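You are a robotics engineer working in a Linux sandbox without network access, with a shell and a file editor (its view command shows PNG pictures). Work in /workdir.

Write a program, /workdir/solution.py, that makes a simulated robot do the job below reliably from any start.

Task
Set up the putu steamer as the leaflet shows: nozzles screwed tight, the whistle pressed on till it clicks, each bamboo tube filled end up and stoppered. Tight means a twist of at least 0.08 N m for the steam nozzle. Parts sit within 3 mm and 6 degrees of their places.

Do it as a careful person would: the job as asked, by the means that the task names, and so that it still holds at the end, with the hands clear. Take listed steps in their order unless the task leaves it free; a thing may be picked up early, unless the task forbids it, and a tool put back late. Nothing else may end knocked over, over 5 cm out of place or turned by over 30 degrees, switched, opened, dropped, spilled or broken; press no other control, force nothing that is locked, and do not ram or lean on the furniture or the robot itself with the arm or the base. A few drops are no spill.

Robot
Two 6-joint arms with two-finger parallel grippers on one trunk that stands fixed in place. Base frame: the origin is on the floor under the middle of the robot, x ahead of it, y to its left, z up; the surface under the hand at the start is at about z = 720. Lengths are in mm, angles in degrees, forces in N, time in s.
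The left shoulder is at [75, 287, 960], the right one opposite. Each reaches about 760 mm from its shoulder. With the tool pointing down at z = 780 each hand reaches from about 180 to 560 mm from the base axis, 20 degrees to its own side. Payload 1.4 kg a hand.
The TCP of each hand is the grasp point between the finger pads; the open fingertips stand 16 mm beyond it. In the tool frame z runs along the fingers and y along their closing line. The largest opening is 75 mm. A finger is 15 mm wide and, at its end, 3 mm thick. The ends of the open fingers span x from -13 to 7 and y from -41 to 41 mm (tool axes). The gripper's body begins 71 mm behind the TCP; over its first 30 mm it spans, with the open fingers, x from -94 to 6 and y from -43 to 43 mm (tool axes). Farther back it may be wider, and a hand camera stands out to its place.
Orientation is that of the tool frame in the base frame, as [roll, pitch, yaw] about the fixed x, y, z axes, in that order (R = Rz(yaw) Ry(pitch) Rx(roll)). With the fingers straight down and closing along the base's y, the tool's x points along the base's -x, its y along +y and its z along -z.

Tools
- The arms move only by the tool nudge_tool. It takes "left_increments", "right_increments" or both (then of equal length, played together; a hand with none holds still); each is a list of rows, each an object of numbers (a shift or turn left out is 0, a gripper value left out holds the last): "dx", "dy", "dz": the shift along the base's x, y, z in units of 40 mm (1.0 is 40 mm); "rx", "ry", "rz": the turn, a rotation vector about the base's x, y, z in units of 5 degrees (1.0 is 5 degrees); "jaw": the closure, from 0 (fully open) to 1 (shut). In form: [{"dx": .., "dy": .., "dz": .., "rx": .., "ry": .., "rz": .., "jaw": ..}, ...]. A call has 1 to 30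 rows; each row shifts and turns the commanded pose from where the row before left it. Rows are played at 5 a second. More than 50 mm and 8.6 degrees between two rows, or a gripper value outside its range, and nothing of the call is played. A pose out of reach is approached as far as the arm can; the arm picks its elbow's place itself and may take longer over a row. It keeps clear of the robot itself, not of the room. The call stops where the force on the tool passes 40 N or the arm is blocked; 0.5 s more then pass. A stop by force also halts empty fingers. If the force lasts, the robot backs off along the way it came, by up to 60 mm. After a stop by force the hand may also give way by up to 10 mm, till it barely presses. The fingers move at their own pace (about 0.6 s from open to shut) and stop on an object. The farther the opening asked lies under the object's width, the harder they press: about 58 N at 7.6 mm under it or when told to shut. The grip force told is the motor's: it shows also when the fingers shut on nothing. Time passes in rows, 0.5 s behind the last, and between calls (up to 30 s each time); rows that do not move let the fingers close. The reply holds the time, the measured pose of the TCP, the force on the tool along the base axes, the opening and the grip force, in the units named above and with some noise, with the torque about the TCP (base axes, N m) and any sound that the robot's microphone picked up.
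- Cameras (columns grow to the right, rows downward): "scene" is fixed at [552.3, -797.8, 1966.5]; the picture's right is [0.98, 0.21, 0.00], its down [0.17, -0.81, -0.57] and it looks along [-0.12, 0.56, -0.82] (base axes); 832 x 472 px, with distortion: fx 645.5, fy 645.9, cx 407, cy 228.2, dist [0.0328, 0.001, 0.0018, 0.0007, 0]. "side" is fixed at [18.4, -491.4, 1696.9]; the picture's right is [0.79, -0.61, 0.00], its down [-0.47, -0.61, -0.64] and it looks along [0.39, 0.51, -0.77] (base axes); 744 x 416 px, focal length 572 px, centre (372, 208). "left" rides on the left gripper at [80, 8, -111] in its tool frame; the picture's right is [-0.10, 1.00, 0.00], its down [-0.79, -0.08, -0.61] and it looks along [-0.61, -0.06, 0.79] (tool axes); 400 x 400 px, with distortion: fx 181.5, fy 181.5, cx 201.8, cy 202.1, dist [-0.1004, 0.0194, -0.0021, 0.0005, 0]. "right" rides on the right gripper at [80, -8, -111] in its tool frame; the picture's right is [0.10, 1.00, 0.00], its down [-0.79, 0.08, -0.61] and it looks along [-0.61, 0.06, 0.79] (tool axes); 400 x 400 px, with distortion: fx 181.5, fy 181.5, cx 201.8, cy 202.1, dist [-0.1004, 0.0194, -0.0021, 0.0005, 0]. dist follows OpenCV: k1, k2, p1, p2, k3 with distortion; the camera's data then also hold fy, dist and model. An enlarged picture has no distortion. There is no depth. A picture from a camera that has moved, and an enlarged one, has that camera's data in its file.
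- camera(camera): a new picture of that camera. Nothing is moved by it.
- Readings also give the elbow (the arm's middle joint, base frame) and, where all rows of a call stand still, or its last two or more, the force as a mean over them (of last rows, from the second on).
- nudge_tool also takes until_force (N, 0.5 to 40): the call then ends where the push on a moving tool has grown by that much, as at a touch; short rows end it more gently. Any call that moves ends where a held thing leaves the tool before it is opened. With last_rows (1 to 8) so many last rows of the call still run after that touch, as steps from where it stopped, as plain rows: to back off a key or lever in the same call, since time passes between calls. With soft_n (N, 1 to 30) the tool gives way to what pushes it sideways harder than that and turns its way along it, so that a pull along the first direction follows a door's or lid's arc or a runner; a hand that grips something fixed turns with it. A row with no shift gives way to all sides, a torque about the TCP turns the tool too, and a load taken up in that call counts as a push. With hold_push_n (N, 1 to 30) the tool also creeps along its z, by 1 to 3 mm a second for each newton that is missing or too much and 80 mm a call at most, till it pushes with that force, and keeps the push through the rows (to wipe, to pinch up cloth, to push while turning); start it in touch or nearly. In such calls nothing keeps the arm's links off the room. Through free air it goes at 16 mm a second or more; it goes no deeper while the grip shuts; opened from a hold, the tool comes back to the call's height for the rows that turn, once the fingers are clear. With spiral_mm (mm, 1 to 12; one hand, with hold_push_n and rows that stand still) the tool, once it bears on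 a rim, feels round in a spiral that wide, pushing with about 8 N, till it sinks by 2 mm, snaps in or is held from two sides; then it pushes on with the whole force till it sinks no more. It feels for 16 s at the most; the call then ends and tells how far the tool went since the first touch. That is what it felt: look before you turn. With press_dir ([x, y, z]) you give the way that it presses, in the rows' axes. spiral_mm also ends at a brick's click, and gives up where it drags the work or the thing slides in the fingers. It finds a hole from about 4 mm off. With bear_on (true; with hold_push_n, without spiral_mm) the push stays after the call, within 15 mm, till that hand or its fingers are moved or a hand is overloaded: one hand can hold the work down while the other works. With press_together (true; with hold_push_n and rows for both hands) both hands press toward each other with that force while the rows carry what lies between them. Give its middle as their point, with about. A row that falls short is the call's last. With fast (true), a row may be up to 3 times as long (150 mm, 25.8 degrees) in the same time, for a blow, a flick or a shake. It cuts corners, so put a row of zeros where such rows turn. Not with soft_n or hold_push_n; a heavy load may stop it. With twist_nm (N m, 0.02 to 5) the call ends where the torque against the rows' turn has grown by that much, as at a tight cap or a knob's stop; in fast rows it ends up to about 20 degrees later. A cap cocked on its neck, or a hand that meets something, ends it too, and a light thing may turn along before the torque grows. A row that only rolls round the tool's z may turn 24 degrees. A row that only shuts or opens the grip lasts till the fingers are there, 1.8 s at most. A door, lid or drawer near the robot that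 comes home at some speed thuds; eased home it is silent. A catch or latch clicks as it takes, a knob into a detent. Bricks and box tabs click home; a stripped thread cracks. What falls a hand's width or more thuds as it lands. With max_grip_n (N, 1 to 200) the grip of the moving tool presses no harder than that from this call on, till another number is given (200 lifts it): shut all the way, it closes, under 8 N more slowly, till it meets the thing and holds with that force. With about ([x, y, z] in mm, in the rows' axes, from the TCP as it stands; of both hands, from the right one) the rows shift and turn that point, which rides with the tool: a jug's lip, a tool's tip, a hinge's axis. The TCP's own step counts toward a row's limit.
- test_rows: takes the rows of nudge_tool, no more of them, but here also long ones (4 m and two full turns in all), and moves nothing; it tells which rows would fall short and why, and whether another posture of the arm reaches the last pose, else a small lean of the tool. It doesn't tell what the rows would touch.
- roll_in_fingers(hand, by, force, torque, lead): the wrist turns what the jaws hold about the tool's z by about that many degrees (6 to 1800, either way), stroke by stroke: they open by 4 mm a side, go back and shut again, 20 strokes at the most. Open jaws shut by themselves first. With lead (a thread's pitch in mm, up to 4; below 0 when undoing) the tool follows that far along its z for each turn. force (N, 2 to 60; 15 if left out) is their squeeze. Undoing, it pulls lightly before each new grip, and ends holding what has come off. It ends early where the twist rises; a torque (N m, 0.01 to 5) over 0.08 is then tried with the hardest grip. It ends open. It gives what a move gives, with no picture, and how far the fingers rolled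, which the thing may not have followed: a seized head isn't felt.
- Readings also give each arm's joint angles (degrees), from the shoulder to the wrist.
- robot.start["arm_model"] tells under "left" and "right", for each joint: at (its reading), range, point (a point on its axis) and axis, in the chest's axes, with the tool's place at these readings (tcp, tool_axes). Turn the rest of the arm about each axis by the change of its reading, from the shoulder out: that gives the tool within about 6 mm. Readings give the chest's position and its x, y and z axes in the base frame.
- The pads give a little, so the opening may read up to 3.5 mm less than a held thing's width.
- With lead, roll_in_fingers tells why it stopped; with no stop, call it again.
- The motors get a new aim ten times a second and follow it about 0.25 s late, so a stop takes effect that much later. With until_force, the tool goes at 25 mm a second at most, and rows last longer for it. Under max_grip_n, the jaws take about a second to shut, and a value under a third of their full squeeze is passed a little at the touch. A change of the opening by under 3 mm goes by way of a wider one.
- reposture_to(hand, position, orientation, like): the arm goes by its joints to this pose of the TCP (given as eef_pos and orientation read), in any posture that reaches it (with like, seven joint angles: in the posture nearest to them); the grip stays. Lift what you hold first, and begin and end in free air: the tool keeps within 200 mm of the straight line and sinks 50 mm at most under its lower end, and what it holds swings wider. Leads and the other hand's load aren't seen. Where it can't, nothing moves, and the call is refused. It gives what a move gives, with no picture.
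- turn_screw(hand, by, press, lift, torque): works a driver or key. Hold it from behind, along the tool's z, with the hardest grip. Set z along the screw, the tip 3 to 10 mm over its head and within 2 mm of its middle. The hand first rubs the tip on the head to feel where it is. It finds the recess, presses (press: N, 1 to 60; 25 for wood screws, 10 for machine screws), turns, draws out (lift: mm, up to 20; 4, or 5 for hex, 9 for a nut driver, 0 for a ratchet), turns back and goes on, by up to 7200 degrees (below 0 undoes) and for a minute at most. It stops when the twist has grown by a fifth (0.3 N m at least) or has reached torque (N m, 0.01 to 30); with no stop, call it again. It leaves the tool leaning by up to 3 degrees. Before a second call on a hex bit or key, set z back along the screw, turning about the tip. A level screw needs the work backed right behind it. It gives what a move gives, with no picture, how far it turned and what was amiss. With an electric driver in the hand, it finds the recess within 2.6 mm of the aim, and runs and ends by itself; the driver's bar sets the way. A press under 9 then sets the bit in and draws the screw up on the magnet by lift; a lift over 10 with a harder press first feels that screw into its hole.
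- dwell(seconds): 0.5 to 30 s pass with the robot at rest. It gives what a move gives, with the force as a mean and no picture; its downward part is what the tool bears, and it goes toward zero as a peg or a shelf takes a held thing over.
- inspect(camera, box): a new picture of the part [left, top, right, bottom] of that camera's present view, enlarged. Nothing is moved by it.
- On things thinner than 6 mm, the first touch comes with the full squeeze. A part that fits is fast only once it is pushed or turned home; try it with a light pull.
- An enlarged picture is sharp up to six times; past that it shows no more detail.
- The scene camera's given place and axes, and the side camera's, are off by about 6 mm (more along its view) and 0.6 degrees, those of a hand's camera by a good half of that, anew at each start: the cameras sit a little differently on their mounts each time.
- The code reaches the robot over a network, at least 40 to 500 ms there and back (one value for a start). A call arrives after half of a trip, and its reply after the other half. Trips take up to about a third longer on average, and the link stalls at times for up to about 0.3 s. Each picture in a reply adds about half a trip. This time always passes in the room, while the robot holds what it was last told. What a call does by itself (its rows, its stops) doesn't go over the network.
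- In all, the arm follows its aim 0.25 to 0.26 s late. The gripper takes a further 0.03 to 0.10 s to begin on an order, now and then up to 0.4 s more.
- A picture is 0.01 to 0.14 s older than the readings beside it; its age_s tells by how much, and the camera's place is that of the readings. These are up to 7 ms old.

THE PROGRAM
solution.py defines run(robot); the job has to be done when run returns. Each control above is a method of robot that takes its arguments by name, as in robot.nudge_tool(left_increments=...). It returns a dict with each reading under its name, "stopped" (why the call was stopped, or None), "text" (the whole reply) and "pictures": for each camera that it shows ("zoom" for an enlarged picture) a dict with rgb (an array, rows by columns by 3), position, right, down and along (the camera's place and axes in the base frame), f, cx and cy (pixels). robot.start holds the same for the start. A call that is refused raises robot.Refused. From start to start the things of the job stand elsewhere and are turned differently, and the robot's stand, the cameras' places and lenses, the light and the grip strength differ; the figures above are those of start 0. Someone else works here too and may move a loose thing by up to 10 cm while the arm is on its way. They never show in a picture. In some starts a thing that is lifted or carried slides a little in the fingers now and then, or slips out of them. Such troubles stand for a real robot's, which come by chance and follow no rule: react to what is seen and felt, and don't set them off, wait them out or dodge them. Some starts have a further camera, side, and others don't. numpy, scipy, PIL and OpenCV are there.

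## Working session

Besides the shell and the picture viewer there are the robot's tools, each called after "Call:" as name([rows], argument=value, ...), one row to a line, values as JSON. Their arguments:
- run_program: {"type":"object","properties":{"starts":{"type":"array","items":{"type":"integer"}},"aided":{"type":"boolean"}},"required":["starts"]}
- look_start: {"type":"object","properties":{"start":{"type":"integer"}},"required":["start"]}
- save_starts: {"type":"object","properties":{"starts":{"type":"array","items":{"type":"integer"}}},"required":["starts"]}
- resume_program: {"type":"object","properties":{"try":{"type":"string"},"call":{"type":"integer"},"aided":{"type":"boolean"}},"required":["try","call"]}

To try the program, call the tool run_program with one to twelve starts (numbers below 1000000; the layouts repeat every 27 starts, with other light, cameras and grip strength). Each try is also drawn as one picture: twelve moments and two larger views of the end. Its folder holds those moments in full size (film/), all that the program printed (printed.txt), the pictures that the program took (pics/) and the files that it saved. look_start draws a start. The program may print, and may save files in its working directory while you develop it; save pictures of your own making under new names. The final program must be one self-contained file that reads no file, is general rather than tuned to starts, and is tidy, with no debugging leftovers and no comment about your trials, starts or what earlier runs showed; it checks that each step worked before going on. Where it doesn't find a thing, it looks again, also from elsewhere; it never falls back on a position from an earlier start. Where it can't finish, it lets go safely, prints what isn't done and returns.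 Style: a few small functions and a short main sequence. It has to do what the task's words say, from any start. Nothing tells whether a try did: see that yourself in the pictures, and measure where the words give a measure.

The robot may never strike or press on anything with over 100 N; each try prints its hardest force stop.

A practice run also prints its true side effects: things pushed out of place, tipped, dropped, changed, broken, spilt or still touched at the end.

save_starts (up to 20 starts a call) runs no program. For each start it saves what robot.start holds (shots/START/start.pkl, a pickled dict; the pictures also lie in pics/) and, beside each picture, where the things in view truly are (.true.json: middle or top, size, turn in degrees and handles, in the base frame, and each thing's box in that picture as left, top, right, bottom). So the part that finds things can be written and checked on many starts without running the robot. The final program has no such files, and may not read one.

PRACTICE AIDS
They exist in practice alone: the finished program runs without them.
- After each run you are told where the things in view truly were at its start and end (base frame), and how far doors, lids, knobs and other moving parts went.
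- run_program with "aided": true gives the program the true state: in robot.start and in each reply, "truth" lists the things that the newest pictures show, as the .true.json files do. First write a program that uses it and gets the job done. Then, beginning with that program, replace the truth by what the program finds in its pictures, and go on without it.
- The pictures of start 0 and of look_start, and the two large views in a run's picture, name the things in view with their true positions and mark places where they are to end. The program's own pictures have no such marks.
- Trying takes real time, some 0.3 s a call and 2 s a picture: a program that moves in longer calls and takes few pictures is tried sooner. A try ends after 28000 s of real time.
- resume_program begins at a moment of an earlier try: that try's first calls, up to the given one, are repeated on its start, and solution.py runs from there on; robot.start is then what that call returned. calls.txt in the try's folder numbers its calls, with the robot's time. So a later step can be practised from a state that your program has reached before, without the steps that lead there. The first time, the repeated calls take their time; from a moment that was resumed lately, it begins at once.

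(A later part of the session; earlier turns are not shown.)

```bash
cd /workdir; ls; wc -l src/*.py; cat src/a_geometry.py src/b_vision.py
```

```text
dev
pics
runs
shots
solution.py
src
start0
tools
v
  210 src/a_geometry.py
  171 src/b_vision.py
  143 src/c_arm.py
  156 src/d_plan.py
  132 src/e_bench.py
  100 src/f_survey.py
  139 src/g_steps.py
  110 src/h_main.py
 1161 total
"""Sets up the putu steamer: lid, nozzles, whistle, bamboo tubes, stoppers.

Things are found and measured by fitting their outlines to the edges in pictures. Each arm
corrects its own readings from those fits, and a held part is steered to its place by sight.
Lengths are in mm and angles in degrees; a pose is a 4 x 4 matrix.
"""
from contextlib import suppress
from dataclasses import dataclass
from functools import cached_property, lru_cache
from itertools import product

import cv2
import numpy as np
from numpy.linalg import inv, norm
from scipy.ndimage import label, minimum_filter1d
from scipy.optimize import least_squares
from scipy.spatial import ConvexHull
from scipy.spatial.transform import Rotation

TABLE = 720.0
CLUTTER = TABLE + 70    # no loose part stands taller
ORIGIN = np.zeros(3)
RNG = np.random.default_rng(0)


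class Setback(Exception):
    """A step did not work out as it should."""


# ---------------------------------------------------------------- poses

def turn(axes, angles):
    return Rotation.from_euler(axes, angles, degrees=True).as_matrix()


def pose(place=ORIGIN, axes=np.eye(3)):
    T = np.zeros(np.broadcast_shapes(np.shape(place)[:-1], np.shape(axes)[:-2]) + (4, 4))
    T[..., :3, :3], T[..., :3, 3], T[..., 3, 3] = axes, place, 1
    return T


def apply(T, points):
    return np.asarray(points) @ T[:3, :3].T + T[:3, 3]


def raised(T, height):
    return pose((0, 0, height)) @ T


def offset(A, B, point=ORIGIN):
    """The shift of a point riding on A, and the turn, that take A to B."""
    spin = Rotation.from_matrix(B[:3, :3] @ A[:3, :3].T).as_rotvec(degrees=True)
    return np.r_[apply(B, point) - apply(A, point), spin]


def nudged(T, step, point=ORIGIN):
    """T after such a shift and turn."""
    centre, R = apply(T, point), Rotation.from_rotvec(step[3:], degrees=True).as_matrix()
    return pose(centre + step[:3] - R @ centre, R) @ T


def bearing(vector):
    return np.degrees(np.arctan2(vector[1], vector[0]))


def tilt(T):
    return np.degrees(np.arccos(np.clip(T[2, 2], -1, 1)))


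def levelled(T, point=ORIGIN):
    """T set upright about a point riding on it, if it is nearly so."""
    return nudged(T, np.r_[ORIGIN, np.degrees(np.cross(T[:3, 2], (0, 0, 1)))], point) if tilt(T) < 10 else T


def spread(mm, degrees, lever=ORIGIN):
    """Likely errors of a pose, one a column; the turns act on it through a lever."""
    S = np.diag(np.r_[np.ones(3) * mm, np.ones(3) * degrees])
    S[:3, 3:] = np.cross(np.radians(S[3:, 3:]), lever).T
    return S


# ---------------------------------------------------------------- shapes

class Shape:
    """A body made of convex pieces, each given by its corners."""

    def __init__(self, *pieces, step=2.5, creases=True, shown=lambda a, b: True):
        self.planes, edges = [], []
        for corners in pieces:
            hull = ConvexHull(corners)
            faces = hull.equations
            self.planes.append(np.unique(faces.round(6), axis=0))
            for i, j in np.argwhere(hull.neighbors > np.arange(len(faces))[:, None]):
                normals = faces[i, :3], faces[hull.neighbors[i, j], :3]
                a, b = corners[np.delete(hull.simplices[i], j)]
                if np.dot(*normals) < 0.9999 and shown(a, b):
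                    n = max(1, round(norm(b - a) / step))
                    edges += [(a + (b - a) * (k + 0.5) / n, (b - a) / n, *normals) for k in range(n)]
        self.points, self.tangents, *self.normals = np.array(edges).transpose(1, 0, 2)
        self.sharp = creases & ((self.normals[0] * self.normals[1]).sum(1) < 0.7)
        self.corners = np.vstack(pieces)
        self.middle = (self.corners.min(0) + self.corners.max(0)) / 2
        self.size = 2 * norm(self.corners - self.middle, axis=1).max()

    def hides(self, points, eye, grown=-0.05):
        """For each point, whether the body stands between it and the eye."""
        hidden = np.zeros(len(points), bool)
        for faces in self.planes:
            rate = (eye - points) @ faces[:, :3].T + 1e-9
            t = (grown - points @ faces[:, :3].T - faces[:, 3]) / rate
            hidden |= np.where(rate < 0, t, 0).max(1, initial=0) < np.where(rate > 0, t, 1).min(1, initial=1)
        return hidden

    def outline(self, eye):
        """Indices of the edge points that the eye sees as silhouette or crease."""
        one, other = (((eye - self.points) * n).sum(1) > 0 for n in self.normals)
        i = np.flatnonzero((one != other) | (one & self.sharp))
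        return i[~self.hides(self.points[i], eye)]

    def distance(self, points):
        """How far these points are from the body, at least."""
        gaps = norm(points - self.middle, axis=-1) - self.size / 2
        near = gaps < 80
        gaps[near] = np.min([(points[near] @ faces[:, :3].T + faces[:, 3]).max(1) for faces in self.planes], 0)
        return gaps


def lathe(*profile, at=ORIGIN, sides=40):
    """Corners of a round piece with this profile of (radius, height) pairs."""
    a = np.arange(sides) * 2 * np.pi / sides
    ring = np.c_[np.cos(a), np.sin(a), 0 * a] * (1 + (np.pi / sides) ** 2 / 4)
    return np.vstack([ring * r + (0, 0, z) for r, z in profile]) + at


def dome(radius, top, fillet):
    return [(radius - fillet * (1 - np.cos(a)), top - fillet * (1 - np.sin(a)))
            for a in np.radians([0, 30, 60, 90])]


def disc(radius, height, sides=40):
    return lathe((radius, height), (radius, height + 0.02), sides=sides)


def block(xs, ys, zs):
    return np.array(list(product(xs, ys, zs)), float)


def slab(half_x, half_y, zs, fillet):
    return np.vstack([lathe(*[(fillet, z) for z in zs], sides=12,
                            at=(i * (half_x - fillet), j * (half_y - fillet), 0))
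                      for i, j in product((1, -1), repeat=2)])


@lru_cache
def fingers(opening):
    """Both fingers in the tool's frame."""
    cuts = [block((-5.3, 5.2), (0, 2.6), [14.2]), block((-31.4, 6.1), (1.1, 7.4), [-14.8]),
            block((-46.7, 7.5), (1.7, 13), [-31.8]), block((-88, 9), (2.5, 24), [-52])]
    pieces = [(np.vstack(pair) + (0, opening / 2, 0)) * (1, side, 1)
              for side in (1, -1) for pair in zip(cuts, cuts[1:])]
    return Shape(*pieces, block((-94, 9), (-45, 45), (-90, -52)), step=1.5, creases=False,
                 shown=lambda a, b: min(a[2], b[2]) > -40 and (a[2] != b[2] or a[2] > 0))


STUDS = [(-28, 70, 0), (-28, 0, 0), (-28, -70, 0)]
PIPE = (36, -86, 0)
LID_SEAT = (0, 0, 83)
STOPPER_SEAT = (0, 0, 56)
LABEL = block([-65.2], range(-55, 56, 10), range(28, 53, 4))
HANDLE = np.array([30, 0, 32])
SHAPES = {
    "boiler": Shape(slab(64, 109.3, (1, 79.6), 2), block((-65.2, -65.1), (-60, 60), (25, 55)), step=4),
    "lid": Shape(block((-68, 68), (-113, 113), (-3, 0)), block((-62, 62), (-107, 107), (-10.5, -3)),
                 *[lathe((3.8, 0), (3.8, 8.5), (2.9, 10), at=stud, sides=16) for stud in STUDS],
                 lathe((4, 0), (4, 11), (3, 12), at=PIPE, sides=16),
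                 *[lathe((5.5, 0), (5.5, 26), at=(30, y, 0), sides=16) for y in (45, -45)],
                 lathe((5.5, -39), (5.5, 39), sides=16) @ turn("x", 90) + HANDLE,
                 shown=lambda a, b: min(a[2], b[2]) < 20 or norm(a - b) > 10),
    "nozzle": Shape(lathe((12.87, 0), (12.87, 12)), lathe((9, 12), (4.45, 26), sides=24), disc(2.5, 26, 12)),
    "whistle": Shape(lathe((8.95, 0), (8.95, 28)), lathe((10.95, 27.8), *dome(10.95, 36, 3)), disc(4, 36, 16)),
    "tube": Shape(lathe((18.9, 0), (18.9, 64)), lathe((19.3, 17.5), (19.3, 21)), disc(14, 64), disc(14, -0.02)),
    "stopper": Shape(lathe((12, 0), (12, 8)), lathe((20, 8), *dome(20, 14, 1)),
                     lathe((7, 14), (7, 22), sides=24), lathe((9, 22), *dome(9, 32, 2.8), sides=24)),
    "tray": Shape(*[block((84 * side, 87.5 * side), (-163, 163), (0, 12)) for side in (1, -1)],
                  *[block((-80, 80), (166.5 * side, 170 * side), (0, 12)) for side in (1, -1)],
                  step=6, creases=False, shown=lambda a, b: (abs(a + b) >= (175, 340, 99)).any()),
    "leaflet": Shape(np.array([(x, y, z) for x, z in ((0, 0), (141, 265), (141, 264.9), (0.1, 0))
                               for y in (-210, 210)]), step=6),
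    "stand": Shape(block((-90, 182), (-450, 450), (805, 862)), step=99),
    "wrist": Shape(block((-90, 0), (-35, 35), (-270, -90)), step=99),
    "hand": Shape(np.vstack([block((-6, 6), (-14, 14), [14]), block((-94, 10), (-50, 50), [-55])]),
                  block((-98, 10), (-50, 50), (-270, -55)), block((10, 100), (-20, 20), (-135, -100)), step=99),
}


@dataclass(eq=False)
class Thing:
    kind: str
    T: np.ndarray
    tried: tuple = ()    # the closing lines of grasps that went wrong

    @property
    def shape(self):
        return SHAPES[self.kind]

    @property
    def middle(self):
        return apply(self.T, self.shape.middle)


# ---------------------------------------------------------------- pictures

def camera_pose(picture):
    axes = np.array([picture["right"], picture["down"], picture["along"]]).T
    return pose(picture["position"], Rotation.from_matrix(axes).as_matrix())


def enlarged(robot, camera, point, size):
    """A picture of a ball of this size round a point given in the camera's frame."""
    lens = robot.start["pictures"][camera]
    limits = np.array(lens["rgb"].shape[1::-1])
    k1, k2 = lens.get("dist", (0, 0))[:2]
    ray = point[:2] / max(point[2], 1)
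    centre = ray * (1 + k1 * ray @ ray + k2 * (ray @ ray) ** 2) * lens["f"] + (lens["cx"], lens["cy"])
    half = np.clip(size / 2 / max(point[2], 1) * lens["f"], limits.min() / 12, limits.min() / 2)
    centre = np.clip(centre, half, limits - half)
    box = np.r_[centre - half, centre + half].round().astype(int).tolist()
    return robot.inspect(camera=camera, box=box)["pictures"]["zoom"]


class View:
    """A picture without distortion, its camera's pose, and the (shape, pose) pairs in the way."""

    def __init__(self, picture, T, blockers=()):
        self.rgb, self.f, self.T, self.blockers = picture["rgb"], picture["f"], T, list(blockers)
        self.centre = np.array([picture["cx"], picture["cy"]]) - 0.5
        self.size = np.array(self.rgb.shape[1::-1])

    def project(self, points):
        p = (points - self.T[:3, 3]) @ self.T[:3, :3]
        return p[..., :2] / np.maximum(p[..., 2:], 1) * self.f + self.centre

    def sees(self, points):
        pixels = self.project(points)
        seen = ((pixels > 3) & (pixels < self.size - 4)).all(1)
        for shape, T in self.blockers:
            seen[seen] = ~shape.hides(apply(inv(T), points[seen]), apply(inv(T), self.T[:3, 3]), 0.4)
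        return seen

    def shows(self, shape, T):
        """Whether most of a body's outline is in sight."""
        i = shape.outline(apply(inv(T), self.T[:3, 3]))
        return self.sees(apply(T, shape.points[i])).sum() > 0.6 * len(i)

    def green(self, points):
        """Whether a fair share of these points show green."""
        x, y = self.project(points[self.sees(points)]).round().astype(int).T
        r, g, b = cv2.blur(self.rgb, (3, 3))[y, x].T.astype(float)
        return np.sum((g > 1.08 * r + 1) & (g > 1.15 * b + 2)) > 0.2 * len(x)

    @cached_property
    def slopes(self):
        """Gradients of brightness and of two colour contrasts, in units of the picture's grain."""
        image = cv2.GaussianBlur(np.sqrt(self.rgb.astype(np.float32) + 4), (0, 0), 0.9)
        image = image @ np.float32([[1, 1, 1], [1, -1, 0], [0.5, 0.5, -1]]).T
        dx, dy = cv2.Scharr(image, -1, 1, 0), cv2.Scharr(image, -1, 0, 1)
        grain = np.percentile(np.hypot(dx, dy)[::3, ::3], 40, axis=(0, 1))
        grain = np.float32(np.maximum(grain, (1.2, 0.5, 0.5)))
        return dx / grain, dy / grain

    @cached_property
    def edge_distances(self):
        """For eight directions, how far each pixel is from an edge that runs that way."""
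        best = np.hypot(*self.slopes).argmax(2)[..., None]
        dx, dy = (np.take_along_axis(slope, best, 2)[..., 0] for slope in self.slopes)
        edge = cv2.Canny(np.int16(dx * 50), np.int16(dy * 50), 160, 250, L2gradient=True) > 0
        way = np.arctan2(dy, dx) * 8 / np.pi
        return np.array([cv2.distanceTransform(np.uint8(~(edge & (abs((way - k + 4) % 8 - 4) < 1))),
                                               cv2.DIST_L2, 3) for k in range(8)]).clip(0, 99)

    def outline(self, shape, T):
        """Visible edge points: places, normals in the picture, weights, and pixel motion per nudge."""
        i = shape.outline(apply(inv(T), self.T[:3, 3]))
        i = i[self.sees(apply(T, shape.points[i]))]
        points = apply(T, shape.points[i])
        pixels = self.project(points)
        along = (self.project(points + 0.01 * shape.tangents[i] @ T[:3, :3].T) - pixels) * 100
        length = norm(along, axis=1) + 1e-9
        moves = [*np.eye(3), *(np.cross(np.radians(a), points - apply(T, shape.middle)) for a in np.eye(3))]
        motion = np.stack([self.project(points + 0.01 * move) - pixels for move in moves], 2) * 100
        return points, along[:, ::-1] * (1, -1) / length[:, None], np.minimum(length / 8, 1), motion

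    def closeness(self, pixels, normals, blur):
        """From 0 to 1, how near these pixels lie to edges with these normals."""
        way = np.round(np.arctan2(normals[:, 1], normals[:, 0]) * 8 / np.pi).astype(int) % 8
        x, y = np.moveaxis(np.clip(pixels + 0.5, 0, self.size - 1).astype(int), -1, 0)
        return np.exp(-0.5 * (self.edge_distances[way, y, x] / blur) ** 2)

    def crossings(self, pixels, normals, reach):
        """Where, and how clearly, edges cross the normals within reach of these pixels."""
        steps = np.arange(-reach - 1.0, reach + 2)
        line = pixels[:, None] + steps[:, None] * normals[:, None]
        aside = (normals[:, ::-1] * (1, -1))[:, None]
        slope = np.mean([np.stack([cv2.remap(s, np.float32(line + k * aside), None, cv2.INTER_LINEAR)
                                   for s in self.slopes], -1) for k in (-1.5, 0, 1.5)], 0)
        across = norm((slope * normals[:, None, None]).sum(-1), axis=-1)
        a, b, c = across[:, :-2], across[:, 1:-1], across[:, 2:]
        peak = (b > a) & (b >= c) & ((slope[:, 1:-1] ** 2).sum((2, 3)) < 1.3 * b * b + 2)
        return steps[1:-1] + peak * 0.5 * (c - a) / np.maximum(2 * b - a - c, 1e-6), peak * b**4 / (b**4 + 81)


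def rough_fit(shape, view, T, S):
    """The pose within the errors S of T whose outline lies nearest to the picture's edges."""
    points, normals, weights, motion = view.outline(shape, T)
    if weights.sum() < 3:
        return T
    some = slice(None, None, len(points) // 150 + 1)
    pixels, normals, weights, motion = view.project(points[some]), normals[some], weights[some], motion[some] @ S
    power, ways = np.linalg.eigh(np.einsum("nik,nil->kl", motion, motion) / len(motion))
    tries = np.vstack([np.zeros(6), RNG.normal(size=(2500, 6))])
    for blur in np.geomspace(max(np.sqrt(power.sum()) / 6, 2), 1.5, 6):
        score = view.closeness(pixels + (motion @ tries.T).transpose(2, 0, 1), normals, blur) @ weights
        best = tries[np.argsort(0.004 * (tries**2).sum(1) - score / weights.sum())[:30]]
        scatter = RNG.normal(size=(600, 6)) * np.minimum(0.4, 0.6 * blur / np.sqrt(abs(power) + 1e-9))
        tries = np.vstack([best, np.repeat(best, 20, 0) + scatter @ ways.T])
    return nudged(T, S @ best[0], shape.middle)


def fine_fit(shape, views, T, expected, S):
    """The pose near T that fits the edges best, the share of its outline found, and its covariance."""
    prior = inv(S @ S.T)
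    for blur in (3, 2, 1.2, 0.8):
        found = []
        for view in views:
            points, normals, weights, motion = view.outline(shape, T)
            if len(points):
                found.append((np.einsum("ni,nik->nk", normals, motion), weights,
                              *view.crossings(view.project(points), normals, int(3 * blur) + 1)))
        if not found:
            return T, 0.0, S @ S.T
        motion, weights, places, clarity = (np.concatenate(x) for x in zip(*found))
        step, strayed = np.zeros(6), offset(expected, T, shape.middle)
        for _ in range(6):
            pull = clarity * np.exp(-0.5 * ((places - (motion @ step)[:, None]) / blur) ** 2)
            share = weights / (pull.sum(1) + 0.3) / (2 * blur) ** 2
            firmness = motion.T @ (motion * (share * pull.sum(1))[:, None]) + prior
            step = np.linalg.solve(firmness, motion.T @ (share * (pull * places).sum(1)) - prior @ strayed)
        T = nudged(T, step, shape.middle)
    hits = (clarity * np.exp(-0.5 * ((places - (motion @ step)[:, None]) / 1.2) ** 2)).max(1)
    return T, hits @ weights / (weights.sum() + 2), inv(firmness)


def locate(shape, views, expected, S):
    """As fine_fit, begun both at the expected pose and at the result of a wider search."""
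    starts = [expected] + [rough_fit(shape, views[0], expected, S * k) for k in (0.6, 1.2)]
    return max((fine_fit(shape, views, T, expected, S) for T in starts),
               key=lambda fit: fit[1] - 0.003 * norm(inv(S) @ offset(expected, fit[0], shape.middle)) ** 2)


def sweep(shape, view, T, cell):
    """The best shift of T within a square of the table, and how well the outline matches there."""
    if not view.shows(shape, T):
        return 0.0, T
    points, normals, weights, motion = view.outline(shape, T)
    some = np.searchsorted(weights.cumsum(), np.linspace(0, weights.sum(), 60, endpoint=False))
    line = np.linspace(-cell / 2, cell / 2, 27)
    shifts = block(line, line, [0])
    blur = max(1.5, norm(motion[0, :, :2]) * cell / 50)
    scores = view.closeness(view.project(points[some] + shifts[:, None]), normals[some], blur).mean(1)
    return scores.max(), pose(shifts[scores.argmax()]) @ T


def scan(kind, view, centre, tile, rests):
    """(quality, Thing) for the likeliest places of a thing that rests on a square tile of the table."""
    shape, line = SHAPES[kind], np.array([-1, 0, 1]) * tile / 3
    hits = [sweep(shape, view, pose(centre + cell) @ rest, tile / 3) for cell in block(line, line, [0]) for rest in rests]
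    best = sorted(hits, key=lambda hit: -hit[0])[:4]
    fits = [locate(shape, [view], T, spread(2 + shape.size / 60, (2, 2, 4))) for score, T in best if score > 0.4]
    return [(quality, Thing(kind, T)) for T, quality, _ in fits]
```

```bash
cd /workdir; cat src/c_arm.py src/d_plan.py
```

```text
# ---------------------------------------------------------------- arms

LINKS = np.array([264, 252.24, 74])
ELBOW = 13.76
WRIST = np.array([-44, 0, -166.3])
PAD = np.array([2, 0, 12])
DOWN = np.diag([-1.0, 1, -1])
AHEAD = np.array([0, 25, 95, 60, 0, 0])
LOWEST = np.array([-130, -80, 38, -87, -85, -116])
HIGHEST = np.array([130, 115, 168, 87, 85, 116])


def forward(base, q):
    """Tool poses from joint angles: swing, shoulder, elbow, and the wrist's pitch, tilt and roll."""
    slopes = np.radians(np.cumsum(q[..., 1:4], -1) - (0, ELBOW, 0))
    swing, out = np.radians(q[..., 0]), 20 + np.sin(slopes) @ LINKS
    axes = turn("ZY", np.stack([q[..., 0], q[..., 1:4].sum(-1) - 180], -1)) @ turn("XZ", q[..., 4:]) @ DOWN
    wrist = np.stack([out * np.cos(swing), out * np.sin(swing), np.cos(slopes) @ LINKS], -1)
    return pose(base + wrist - axes @ WRIST, axes)


def backward(base, T, straightest=0.93):
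    """Joint angles for tool poses; for a pose out of reach, those of the arm stretched toward it."""
    upper, fore, last = LINKS
    x, y, z = (T[..., :3, :3] @ WRIST + T[..., :3, 3] - base).T
    swing = np.arctan2(y, x)
    level = turn("zy", np.degrees([-swing, 0 * swing]).T) @ T[..., :3, :3] @ DOWN
    pitch, side, roll = Rotation.from_matrix(level).as_euler("YXZ").T
    out, up = np.hypot(x, y) - 20 + last * np.sin(pitch), z + last * np.cos(pitch)
    bend = np.arccos(np.clip((out**2 + up**2 - upper**2 - fore**2) / (2 * upper * fore), -1, straightest))
    shoulder = np.arctan2(out, up) - np.arctan2(fore * np.sin(bend), upper + fore * np.cos(bend))
    elbow = bend + np.radians(ELBOW)
    return np.degrees([swing, shoulder, elbow, pitch + np.pi - shoulder - elbow, side, roll]).T


def tool(place, heading, lean):
    """The tool's pose with the fingers leaning from straight down toward a heading."""
    return pose(place, turn("ZY", (heading, -lean)) @ DOWN)


class Arm:
    """One arm. Its poses are true ones: the readings corrected by what its camera has shown."""

    def __init__(self, robot, name):
        self.robot, self.name, self.side = robot, name, 1 if name == "left" else -1
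        self.base = np.array([60, 300 * self.side, 960])
        self.load, self.hold, self.heard = None, pose(), ""
        self.correct(np.zeros(15))
        self.note(robot.start)
        self.mount = self.given_mount = inv(self.reading) @ camera_pose(robot.start["pictures"][name])

    def correct(self, errors):
        """Sets the errors of the six joints, of the place of a tool held straight ahead, and of the tool itself."""
        drift = (forward(self.base, AHEAD + errors[:6]) - forward(self.base, AHEAD))[:3, 3]
        self.zeros, self.foot, self.flange = errors[:6], self.base + errors[6:9] - drift, nudged(pose(), errors[9:])

    def pose_at(self, q):
        return forward(self.foot, q + self.zeros) @ self.flange

    def joints_for(self, T):
        return backward(self.foot, T @ inv(self.flange)) - self.zeros

    @property
    def q(self):
        return backward(self.base, self.reading, straightest=1)

    @property
    def T(self):
        return self.pose_at(self.q)

    @property
    def fingers(self):
        return fingers(round(self.width))

    def note(self, reply):
        self.reading = pose(reply[f"{self.name}_eef_pos"], turn("xyz", reply[f"{self.name}_orientation"]))
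        self.width = reply[f"{self.name}_width"]
        self.heard += str(reply.get("heard") or "")
        if self.load:
            self.load.T = self.T @ self.hold

    def send(self, rows, **options):
        reply = self.robot.nudge_tool(**{f"{self.name}_increments": rows + [{}, {}]}, **options)
        self.note(reply)
        if self.load and self.width < 6:
            raise Setback(f"the {self.load.kind} slipped out of the fingers")
        return reply["stopped"]

    def look(self, point, size):
        """A view of a ball of this size from the hand's camera, once the arm has come to rest."""
        for _ in range(4):
            picture = enlarged(self.robot, self.name, apply(inv(self.T @ self.mount), point), size)
            before, self.reading = self.reading, camera_pose(picture) @ inv(self.given_mount)
            if norm(offset(before, self.reading) / np.repeat((2.5, 0.4), 3)) < 1:
                break
            self.send([{}] * 4)
        return View(picture, self.T @ self.mount)

    def follow(self, postures, **options):
        """Goes through these joint angles, one a row; tells why it was stopped, if it was."""
        path = [self.reading, *forward(self.base, postures)]
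        rows = [dict(zip(("dx", "dy", "dz", "rx", "ry", "rz"), (offset(A, B) / np.repeat((40, 5), 3)).tolist()))
                for A, B in zip(path, path[1:])]
        for i in range(0, len(rows), 28):
            if stopped := self.send(rows[i:i + 28], **options):
                return stopped
        return None

    def glide(self, goal, pace=12.0, **options):
        """Moves straight to a pose, by so many mm a row."""
        step = offset(self.T, goal, PAD)
        n = int(max(norm(step[:3]) / pace, norm(step[3:]) / 5)) + 1
        return self.follow(self.joints_for(np.array([nudged(self.T, step * (i + 1) / n, PAD) for i in range(n)])),
                           **options)

    def settle(self, goal):
        """Moves to a near pose, arriving from above so that the joints' friction always acts alike."""
        above, there = self.joints_for(np.array([raised(goal, 6), goal]))
        rows = int(norm(offset(self.T, raised(goal, 6))) / 6) + 1
        self.follow(np.vstack([np.linspace(self.q, above, rows + 1)[1:],
                               there + np.outer((1, 0.6, 0.3, 0.12, 0), above - there)]), until_force=15)

    def touch_down(self, depth):
        """Sinks until something bears the tool, which should be at this depth; then it no longer presses."""
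        floor = self.T[2, 3] - depth
        for force in (5, 6, 8, 10):
            before = self.T[2, 3]
            self.glide(raised(self.T, min(floor - before, 0) - 8), 0.8, until_force=force)
            if self.T[2, 3] < floor + 1 or (self.T[2, 3] > before - 1 and force > 5):
                break

    def press(self, force, **options):
        self.send([{}] * 8, hold_push_n=force, press_dir=[0, 0, -1], **options)
        self.glide(raised(self.T, -8), 0.8, until_force=1)

    def jaws(self, opening, force=200):
        for _ in range(6):
            before = self.width
            self.send([{"jaw": float(np.clip(1 - opening / 75, 0, 1))}], max_grip_n=force)
            if min(abs(self.width - opening), abs(self.width - before)) < 1:
                break


# ---------------------------------------------------------------- planning

@dataclass
class Handling:
    height: float    # where the pads hold the part
    width: float
    force: float
    hover: float     # how far the hand keeps off before it takes the part and after it lets go
    entry: float     # the part's height over its place when it meets what it goes on,
    slips_to: float  # and when it has slid on as far as it does by itself


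HANDLING = {
    "lid": Handling(32, 11, 58, 50, 8, 0),
    "nozzle": Handling(8.5, 26, 28, 45, 10, 4),
    "whistle": Handling(27, 22, 40, 40, 12, 0),
    "tube": Handling(42, 38, 25, 50, 12, 0),
    "stopper": Handling(24.5, 18, 30, 35, 8, 0),
}
SPINS = pose(axes=turn("zy", block(range(0, 360, 10), [0], [0])[:, :2]))


def hand_balls(opening):
    """Balls (x, y, z, radius) in the tool's frame that hold the fingers, the gripper and its camera."""
    finger = [(0, 1, 10.5, 4), (0, 1, 3, 5), (2, 3, -8, 6), (-16, 3, -8, 6), *product((0, -19, -38), [6], [-27], [9])]
    return np.array([*[(x, side * (y + opening / 2), z, r) for x, y, z, r in finger for side in (1, -1)],
                     *product((-10, -44, -78), (-36, 0, 36), [-64], [23]),
                     *product((-22, -66), (-20, 20), (-100, -140), [38]),
                     (-44, 0, -190, 55), (-44, 0, -240, 55),
                     (20, 0, -114, 19), (50, 0, -116, 19), (86, 0, -119, 28)])


def clearance(poses, balls, obstacles, floor=TABLE):
    """For each tool pose, how far these balls stay from the floor and the obstacles."""
    centres = np.einsum("pij,nj->pni", poses[:, :3, :3], balls[:, :3]) + poses[:, None, :3, 3]
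    gaps = [thing.shape.distance(apply(inv(thing.T), centres)) for thing in obstacles]
    return (np.min([centres[..., 2] - floor, *gaps], 0) - balls[:, 3]).min(1)


def backed(T, distance):
    """The tool drawn back as nearly upward as it can be without moving along the closing line."""
    closing = T[..., :3, 1]
    way = (0, 0, 1) - closing * closing[..., 2:]
    return pose(way / (norm(way, axis=-1, keepdims=True) + 1e-9) * distance) @ T


def leeway(arm, poses):
    """Near 1 for poses well within the joints' ranges, below 0 for those outside."""
    q = arm.joints_for(poses)
    return np.tanh(np.c_[q - LOWEST, HIGHEST - q, (arm.side * q[:, 0] + 75) / 2].min(1) / 10)


def comfort(arm, poses, kind, obstacles):
    """For tool poses at a part: up to 1 where there is room to work, below 0 where there is none."""
    handling, worst = HANDLING[kind], np.ones(len(poses))
    balls = np.vstack([hand_balls(handling.width + 18), hand_balls(handling.width + 3)[:2]])
    for T in (poses, backed(poses, handling.hover)):
        worst = np.minimum(worst, leeway(arm, T))
        free = worst > 0
        worst[free] = np.minimum(worst[free], (clearance(T[free], balls, obstacles) + 2) / 9)
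    return worst


def in_sight(arm, poses, point, obstacles):
    eyes = (poses @ arm.mount)[:, :3, 3]
    points = np.tile(point, (len(eyes), 1))
    return ~np.any([t.shape.hides(apply(inv(t.T), points), apply(inv(t.T), eyes), 4) for t in obstacles
                    if t.shape.distance(apply(inv(t.T), points[:1])) > 4], 0)


def grips(kind):
    """(tool pose in the part's frame, how awkward that is) for each way to hold a part."""
    if kind == "lid":
        return [(pose(HANDLE, turn("y", -roll)) @ tool(ORIGIN, heading, lean), (roll + abs(lean)) / 400)
                for roll in range(0, 51, 10) for heading in (-90, 90) for lean in (-15, 0, 15, 30)]
    return [(tool((0, 0, HANDLING[kind].height), 0, lean) @ pose(-PAD), abs(lean - 30) / 300)
            for lean in (*range(-130, 20, 10), *range(20, 70, 5), *range(70, 101, 10))]


def stance(arm, part, grip, obstacles, sweep=1):
    """The best turn of a part's pose about its own axis for this grip, and how good it is."""
    turned = part.T @ (SPINS[:1] if part.kind == "lid" else SPINS)
    poses = turned @ grip
    merit = minimum_filter1d(comfort(arm, poses, part.kind, obstacles), sweep, mode="wrap")
    if merit.max() > 0:
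        merit *= 1 - abs(arm.joints_for(poses)[:, 5]) / 1000
        merit *= np.where(in_sight(arm, poses, part.middle, obstacles), 1, 0.5)
        for line in part.tried:
            merit *= 1 - 0.7 * (poses[:, :3, 1] @ line) ** 12
    return merit.max(), turned[merit.argmax()]


@dataclass
class Leg:
    """One carry of a part: by which arm and grip, from which pose to which."""
    merit: float
    part: Thing
    arm: Arm
    grip: np.ndarray
    source: np.ndarray
    target: np.ndarray


def best_leg(arms, part, target, things, sweep=1):
    legs, placed, obstacles = [], Thing(part.kind, target), [t for t in things if t is not part]
    for arm, (grip, awkward) in product(arms, grips(part.kind)):
        taking, start = stance(arm, part, grip, obstacles)
        putting, end = stance(arm, placed, grip, obstacles, sweep) if taking > 0 else (taking, target)
        legs.append(Leg(min(taking, putting) * (1 - awkward), part, arm, grip, start, end))
    return max(legs, key=lambda leg: leg.merit)


def vantage(arm, point, heading, slope, obstacles):
    """A free pose from which the hand's camera looks at a point, as near as can be from this direction."""
    choices = block(range(-90, 91, 15), (-15, 0, 15, 30), (260, 320, 380, 440))
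    poses = []
    for aside, steeper, distance in choices:
        T = tool(ORIGIN, heading + aside, 70 - slope - steeper)
        eye = point - turn("ZY", (heading + aside, slope + steeper)) @ (distance, 0, 0)
        poses.append(pose(eye - (T @ arm.mount)[:3, 3]) @ T)
    poses = np.array(poses)
    room = clearance(poses, hand_balls(75), obstacles, CLUTTER)
    merit = np.minimum(np.minimum(leeway(arm, poses), room / 40), 0.8)
    return poses[np.argmax(3 * merit + in_sight(arm, poses, point, obstacles) - abs(choices) @ (0.005, 0.01, 0.002))]


def between(arm, stops):
    """Joint angles from stop to stop, in steps that make one row each."""
    postures = []
    for a, b in zip(stops, stops[1:]):
        poses = forward(arm.base, np.linspace(a, b, 7))
        steps = np.array([offset(A, B) for A, B in zip(poses, poses[1:])])
        n = int(6 * max(norm(steps[:, :3], axis=1).max() / 30, norm(steps[:, 3:], axis=1).max() / 7)) + 1
        postures += list(np.linspace(a, b, n + 1)[1:])
    return np.array(postures)


def route(arm, goal, obstacles):
    """Joint angles along the lowest arch to the goal that keeps well clear of everything."""
    balls = hand_balls(arm.width)
    if arm.load:
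        skin = apply(arm.hold, arm.load.shape.points[::9])
        balls = np.vstack([balls, np.c_[skin, np.zeros(len(skin))]])
    routes = []
    for top, drawn_in in product(range(800, 1040, 20), (0, 80)):
        ends = [pose((-drawn_in, 0, max(top - T[2, 3], 0))) @ T for T in (arm.T, goal)]
        stops = [arm.q, *np.clip(arm.joints_for(np.array([*ends, goal])), LOWEST, HIGHEST)]
        rise, cross, sink = (clearance(arm.pose_at(np.linspace(a, b, n)), balls, obstacles, floor)
                             for a, b, n, floor in zip(stops, stops[1:], (8, 40, 8), (TABLE, CLUTTER, TABLE)))
        room = min(cross.min(), rise.min() + max(25 - rise[0], 0), sink.min() + max(25 - sink[-1], 0))
        routes.append((min(room, 22) - top / 100 - drawn_in / 20, stops))
        if room > 22:
            break
    return between(arm, max(routes, key=lambda r: r[0])[1])
```

```bash
cd /workdir; cat src/e_bench.py src/f_survey.py
```

```text
# ---------------------------------------------------------------- the bench

LOOKOUTS = [(320, 330, 0, 15), (380, 300, -25, 40), (380, 500, -35, 15), (400, 110, 35, 15), (480, 330, 0, -10)]
ARM_ERRORS = np.repeat([0.6, 3, 4, 1.5, 0.3], 3)
CLEARLY = 0.5                              # the share of an outline that counts as having seen it
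STILL = spread(2, 0.5)                     # the doubt about a thing that was just measured,
STALE = spread((8, 8, 4), (0.5, 0.5, 2))   # measured a while ago or from afar,
LOOSE = spread(2.5, 3)                     # or is in the fingers


class Calibration:
    """Estimates both arms' errors from the steamer, which stands level however it is looked at."""

    def __init__(self, arms):
        self.arms, self.count = arms, {arm: 0 for arm in arms}
        self.state = np.r_[0, 0, TABLE, 0, np.zeros(30)]
        self.variance = np.diag(np.r_[999, 999, 1, 99, ARM_ERRORS, ARM_ERRORS] ** 2)

    def loosen(self, x=50, y=50, z=0.2, yaw=10):
        """Allows for the steamer having moved."""
        self.variance += np.diag(np.r_[x, y, z, yaw, ARM_ERRORS / 30, ARM_ERRORS / 30] ** 2)

    def learn(self, arm, seen, middle, covariance):
        """Takes in a pose of the steamer as seen in the tool's frame."""
        q, play = arm.q, spread(0.8, 0.2, apply(arm.T @ seen, middle) - apply(arm.T, WRIST))
        known, measured = (inv(np.linalg.cholesky(c)) for c in (self.variance, covariance + play @ play.T))

        def misfit(state):
            for each, errors in zip(self.arms, state[4:].reshape(2, -1)):
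                each.correct(errors)
            steamer = pose(state[:3], turn("z", state[3]))
            return np.r_[known @ (state - self.state), measured @ offset(steamer, arm.pose_at(q) @ seen, middle)]

        fit = least_squares(misfit, self.state, method="lm", xtol=1e-6)
        if fit.cost < 20:
            self.state, self.variance = fit.x, inv(fit.jac.T @ fit.jac)
            self.count[arm] += 1
        else:
            self.loosen()
        misfit(self.state)
        return fit.cost


class Bench:
    """The arms and all that is known about the things on the table."""

    def __init__(self, robot):
        self.robot, self.arms = robot, [Arm(robot, "left"), Arm(robot, "right")]
        self.calibration = Calibration(self.arms)
        self.things, self.steamer, self.landmark = [Thing("stand", pose())], [], None

    def other(self, arm):
        return self.arms[arm is self.arms[0]]

    def loose(self, *kinds):
        return [t for t in self.things if t.kind in (kinds or HANDLING) and t not in self.steamer]

    def attach(self, part):
        """Counts a part to the steamer. The lid hides the boiler, and takes its role as the landmark."""
        self.steamer.append(part)
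        if part.kind == "lid":
            self.landmark = part
            self.calibration.state[:3] += LID_SEAT
            self.calibration.loosen(2, 2, 1, 1)

    def obstacles(self, arm, *but):
        return [t for t in self.things if t is not arm.load and t not in but] + [Thing("hand", self.other(arm).T)]

    def travel(self, arm, goal):
        if stopped := arm.follow(route(arm, goal, self.obstacles(arm))):
            raise Setback(f"the {arm.name} arm was stopped: {stopped}")

    def park(self, arm, lookout=LOOKOUTS[0]):
        x, y, heading, lean = lookout
        rest = tool((x, y * arm.side, 1000), heading * arm.side, lean)
        if norm(offset(arm.T, rest)) > 40:
            self.travel(arm, rest)
        if arm.width > 10:
            arm.jaws(3)

    def find_fingers(self, arm):
        """Measures how the hand's camera sits on its mount."""
        arm.jaws(75)
        view = arm.look(arm.T[:3, 3], 135)
        T, quality, _ = locate(arm.fingers, [view], arm.T, spread(6, 0.01))
        if quality < CLEARLY:
            raise Setback(f"the {arm.name} camera does not show the fingers")
        arm.mount = inv(T) @ view.T

    def blockers(self, arm, but=None):
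        return [(arm.fingers, arm.T), (SHAPES["wrist"], arm.T), (SHAPES["hand"], self.other(arm).T),
                *((t.shape, t.T) for t in self.things if t is not but)]

    def measure(self, arm, thing, doubt, views=()):
        """Takes a picture of a thing and fits its outline; gives the picture and the fit."""
        aim = spread(4, 3, thing.middle - arm.T[:3, 3]) * (0.1 + 3.0 ** -self.calibration.count[arm])
        S = np.linalg.cholesky(aim @ aim.T + doubt @ doubt.T)
        views = [arm.look(thing.middle, thing.shape.size + 20 + 2 * norm(S[:3])), *views]
        for view in views:
            view.blockers = self.blockers(arm, thing)
        expected = thing.T if thing is arm.load else levelled(thing.T, thing.shape.middle)
        return views[0], *locate(thing.shape, views, expected, S)

    def sight(self, arm, thing, doubt=STILL, views=()):
        """Brings a thing's pose up to date and gives the picture; a loose part that has gone is forgotten."""
        for wider in (1, 3):
            view, T, quality, covariance = self.measure(arm, thing, doubt * wider, views)
            if quality > CLEARLY:
                break
        else:
            if thing in self.loose() and thing is not arm.load:
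                self.things.remove(thing)
            raise Setback(f"the {thing.kind} is not where it was")
        seen = inv(arm.T) @ T
        if thing is self.landmark and not arm.load:
            depth = np.r_[thing.middle - view.T[:3, 3], ORIGIN] / 200
            self.calibration.learn(arm, seen, thing.shape.middle, covariance + np.outer(depth, depth))
        change = arm.T @ seen @ inv(thing.T)
        for each in self.steamer if thing is self.landmark else [thing]:
            each.T = change @ each.T
        if thing is arm.load:
            arm.hold = seen
        return view

    def recheck(self, arm, part):
        """Sights a loose part again if the hand's camera can see its place."""
        if View(self.robot.start["pictures"][arm.name], arm.T @ arm.mount,
                self.blockers(arm, part)).shows(part.shape, part.T):
            with suppress(Setback):
                self.sight(arm, part, STALE)


# ---------------------------------------------------------------- finding things

COUNTS = {"boiler": 1, "leaflet": 1, "tray": 2, "lid": 1, "nozzle": 3, "whistle": 1, "tube": 3, "stopper": 3}
TOPPLED = {"nozzle": (90, 121), "whistle": (86, 180), "tube": (90, 180), "stopper": (124, 45, 180)}


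def resting(kind, tilts, yaws=(0,)):
    """The poses of a thing that rests on the origin, tilted and turned by these angles."""
    shape = SHAPES[kind]
    turns = [turn("yz", angles) for angles in product(tilts, yaws)
             if kind not in TOPPLED or angles[0] % 180 or not angles[1]]
    return [pose(-np.r_[(R @ shape.middle)[:2], min(shape.corners @ R[2])], R) for R in turns]


def rests(kind, fallen):
    """Groups of poses in which a thing is looked for on a spot."""
    if kind in TOPPLED:
        return [resting(kind, [tip], range(0, 360, 15)) for tip in (0, *TOPPLED[kind]) if fallen or tip % 180 == 0]
    limit, step, heights = {"boiler": (42, 6, (-25, 0, 25)), "leaflet": (30, 3, [0]), "tray": (40, 4, [0]),
                            "lid": (180, 6, (4, 76) if fallen else [4])}[kind]
    return [[raised(T, height) for T in resting(kind, [0], range(-limit, limit, step)) for height in heights]]


def apart(thing, others):
    return all(norm(t.middle - thing.middle) > t.shape.size / 2.1 if t.kind == thing.kind
               else t.shape.distance(apply(inv(t.T), [thing.middle])) > 1 or thing.kind == "tray"
               for t in others if t is not thing)


def sightings(bench, arm, kinds, fallen):
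    """(quality, Thing) for what one hand's camera sees of these kinds, each looked at closely."""
    size = max(SHAPES[kind].size for kind in kinds)
    tile, guesses, seen = 200 if size < 100 else 380, [], []
    centres = (block(range(200, 800, tile), range(-100, 501, tile), [TABLE]) + (tile / 2, tile / 2, 1)) * (1, arm.side, 1)
    if fallen and len(bench.steamer) > 1:
        centres = np.vstack([centres, apply(bench.landmark.T, [(0, 60, 0), (0, -60, 0)])])
    for centre in centres:
        view = arm.look(centre + (0, 0, SHAPES[kinds[0]].middle[2]), 1.3 * tile + size)
        view.blockers = bench.blockers(arm)
        for kind in kinds:
            for group in rests(kind, fallen):
                guesses += scan(kind, view, centre, tile, group)
    for quality, thing in sorted(guesses, key=lambda guess: -guess[0]):
        rivals = [t for _, t in seen if t.kind == thing.kind and tilt(inv(t.T) @ thing.T) < 20]
        if quality > 0.4 and len(seen) < 4 + 6 * (len(kinds) - 1 + fallen) and apart(thing, bench.things + rivals):
            view, thing.T, quality, _ = bench.measure(arm, thing, spread((8, 8, 5), (2, 2, 5)))
            labelled = thing.kind != "boiler" or view.green(apply(thing.T, LABEL))
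            seen.append((quality * view.shows(thing.shape, thing.T) * labelled, thing))
    return seen


def search(bench, kinds, lookouts=LOOKOUTS[:2] + LOOKOUTS):
    """Looks from one place after another until all things of these kinds are known."""
    def missing():
        return [kind for kind in kinds if sum(t.kind == kind for t in bench.things) < COUNTS[kind]]

    for tries, lookout in enumerate(lookouts):
        if not missing():
            break
        for arm in bench.arms:
            bench.park(arm, lookout)
        seen = [found for arm in bench.arms for found in sightings(bench, arm, missing(), tries > 1)]
        for quality, thing in sorted(seen, key=lambda found: -found[0]):
            if quality > 0.62 and thing.kind in missing() and apart(thing, bench.things):
                bench.things.append(thing)


def review(bench):
    """Looks over the loose parts, and searches for all that are not where they were."""
    for arm in bench.arms:
        bench.park(arm)
    for part in bench.loose():
        bench.recheck(bench.arms[int(part.T[1, 3] < 0)], part)
    for part in bench.loose():
        if not apart(part, [t for t in bench.things if t.kind == part.kind]):
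            bench.things.remove(part)
    search(bench, ["lid"])
    search(bench, TOPPLED)


def get_bearings(bench):
    """Finds the boiler and the leaflet, and lets each arm learn its errors from views of the boiler."""
    for arm in bench.arms:
        bench.park(arm)
        bench.find_fingers(arm)
    search(bench, ["boiler"])
    if bench.things[-1].kind != "boiler":
        raise Setback("the boiler is not to be seen")
    boiler = bench.landmark = bench.things[-1]
    bench.steamer.append(boiler)
    for arm in bench.arms:
        for heading, slope in ((25, 55), (65, 45), (-15, 50), (25, 30)):
            bench.travel(arm, vantage(arm, boiler.middle, -arm.side * heading, slope, bench.obstacles(arm)))
            bench.sight(arm, boiler, STILL if bench.calibration.count[arm] else 2 * STALE)
        bench.park(arm)
        bench.sight(arm, boiler, STALE)
    search(bench, ["tray"], LOOKOUTS[:2])
    search(bench, ["leaflet"], LOOKOUTS[1:4])
```

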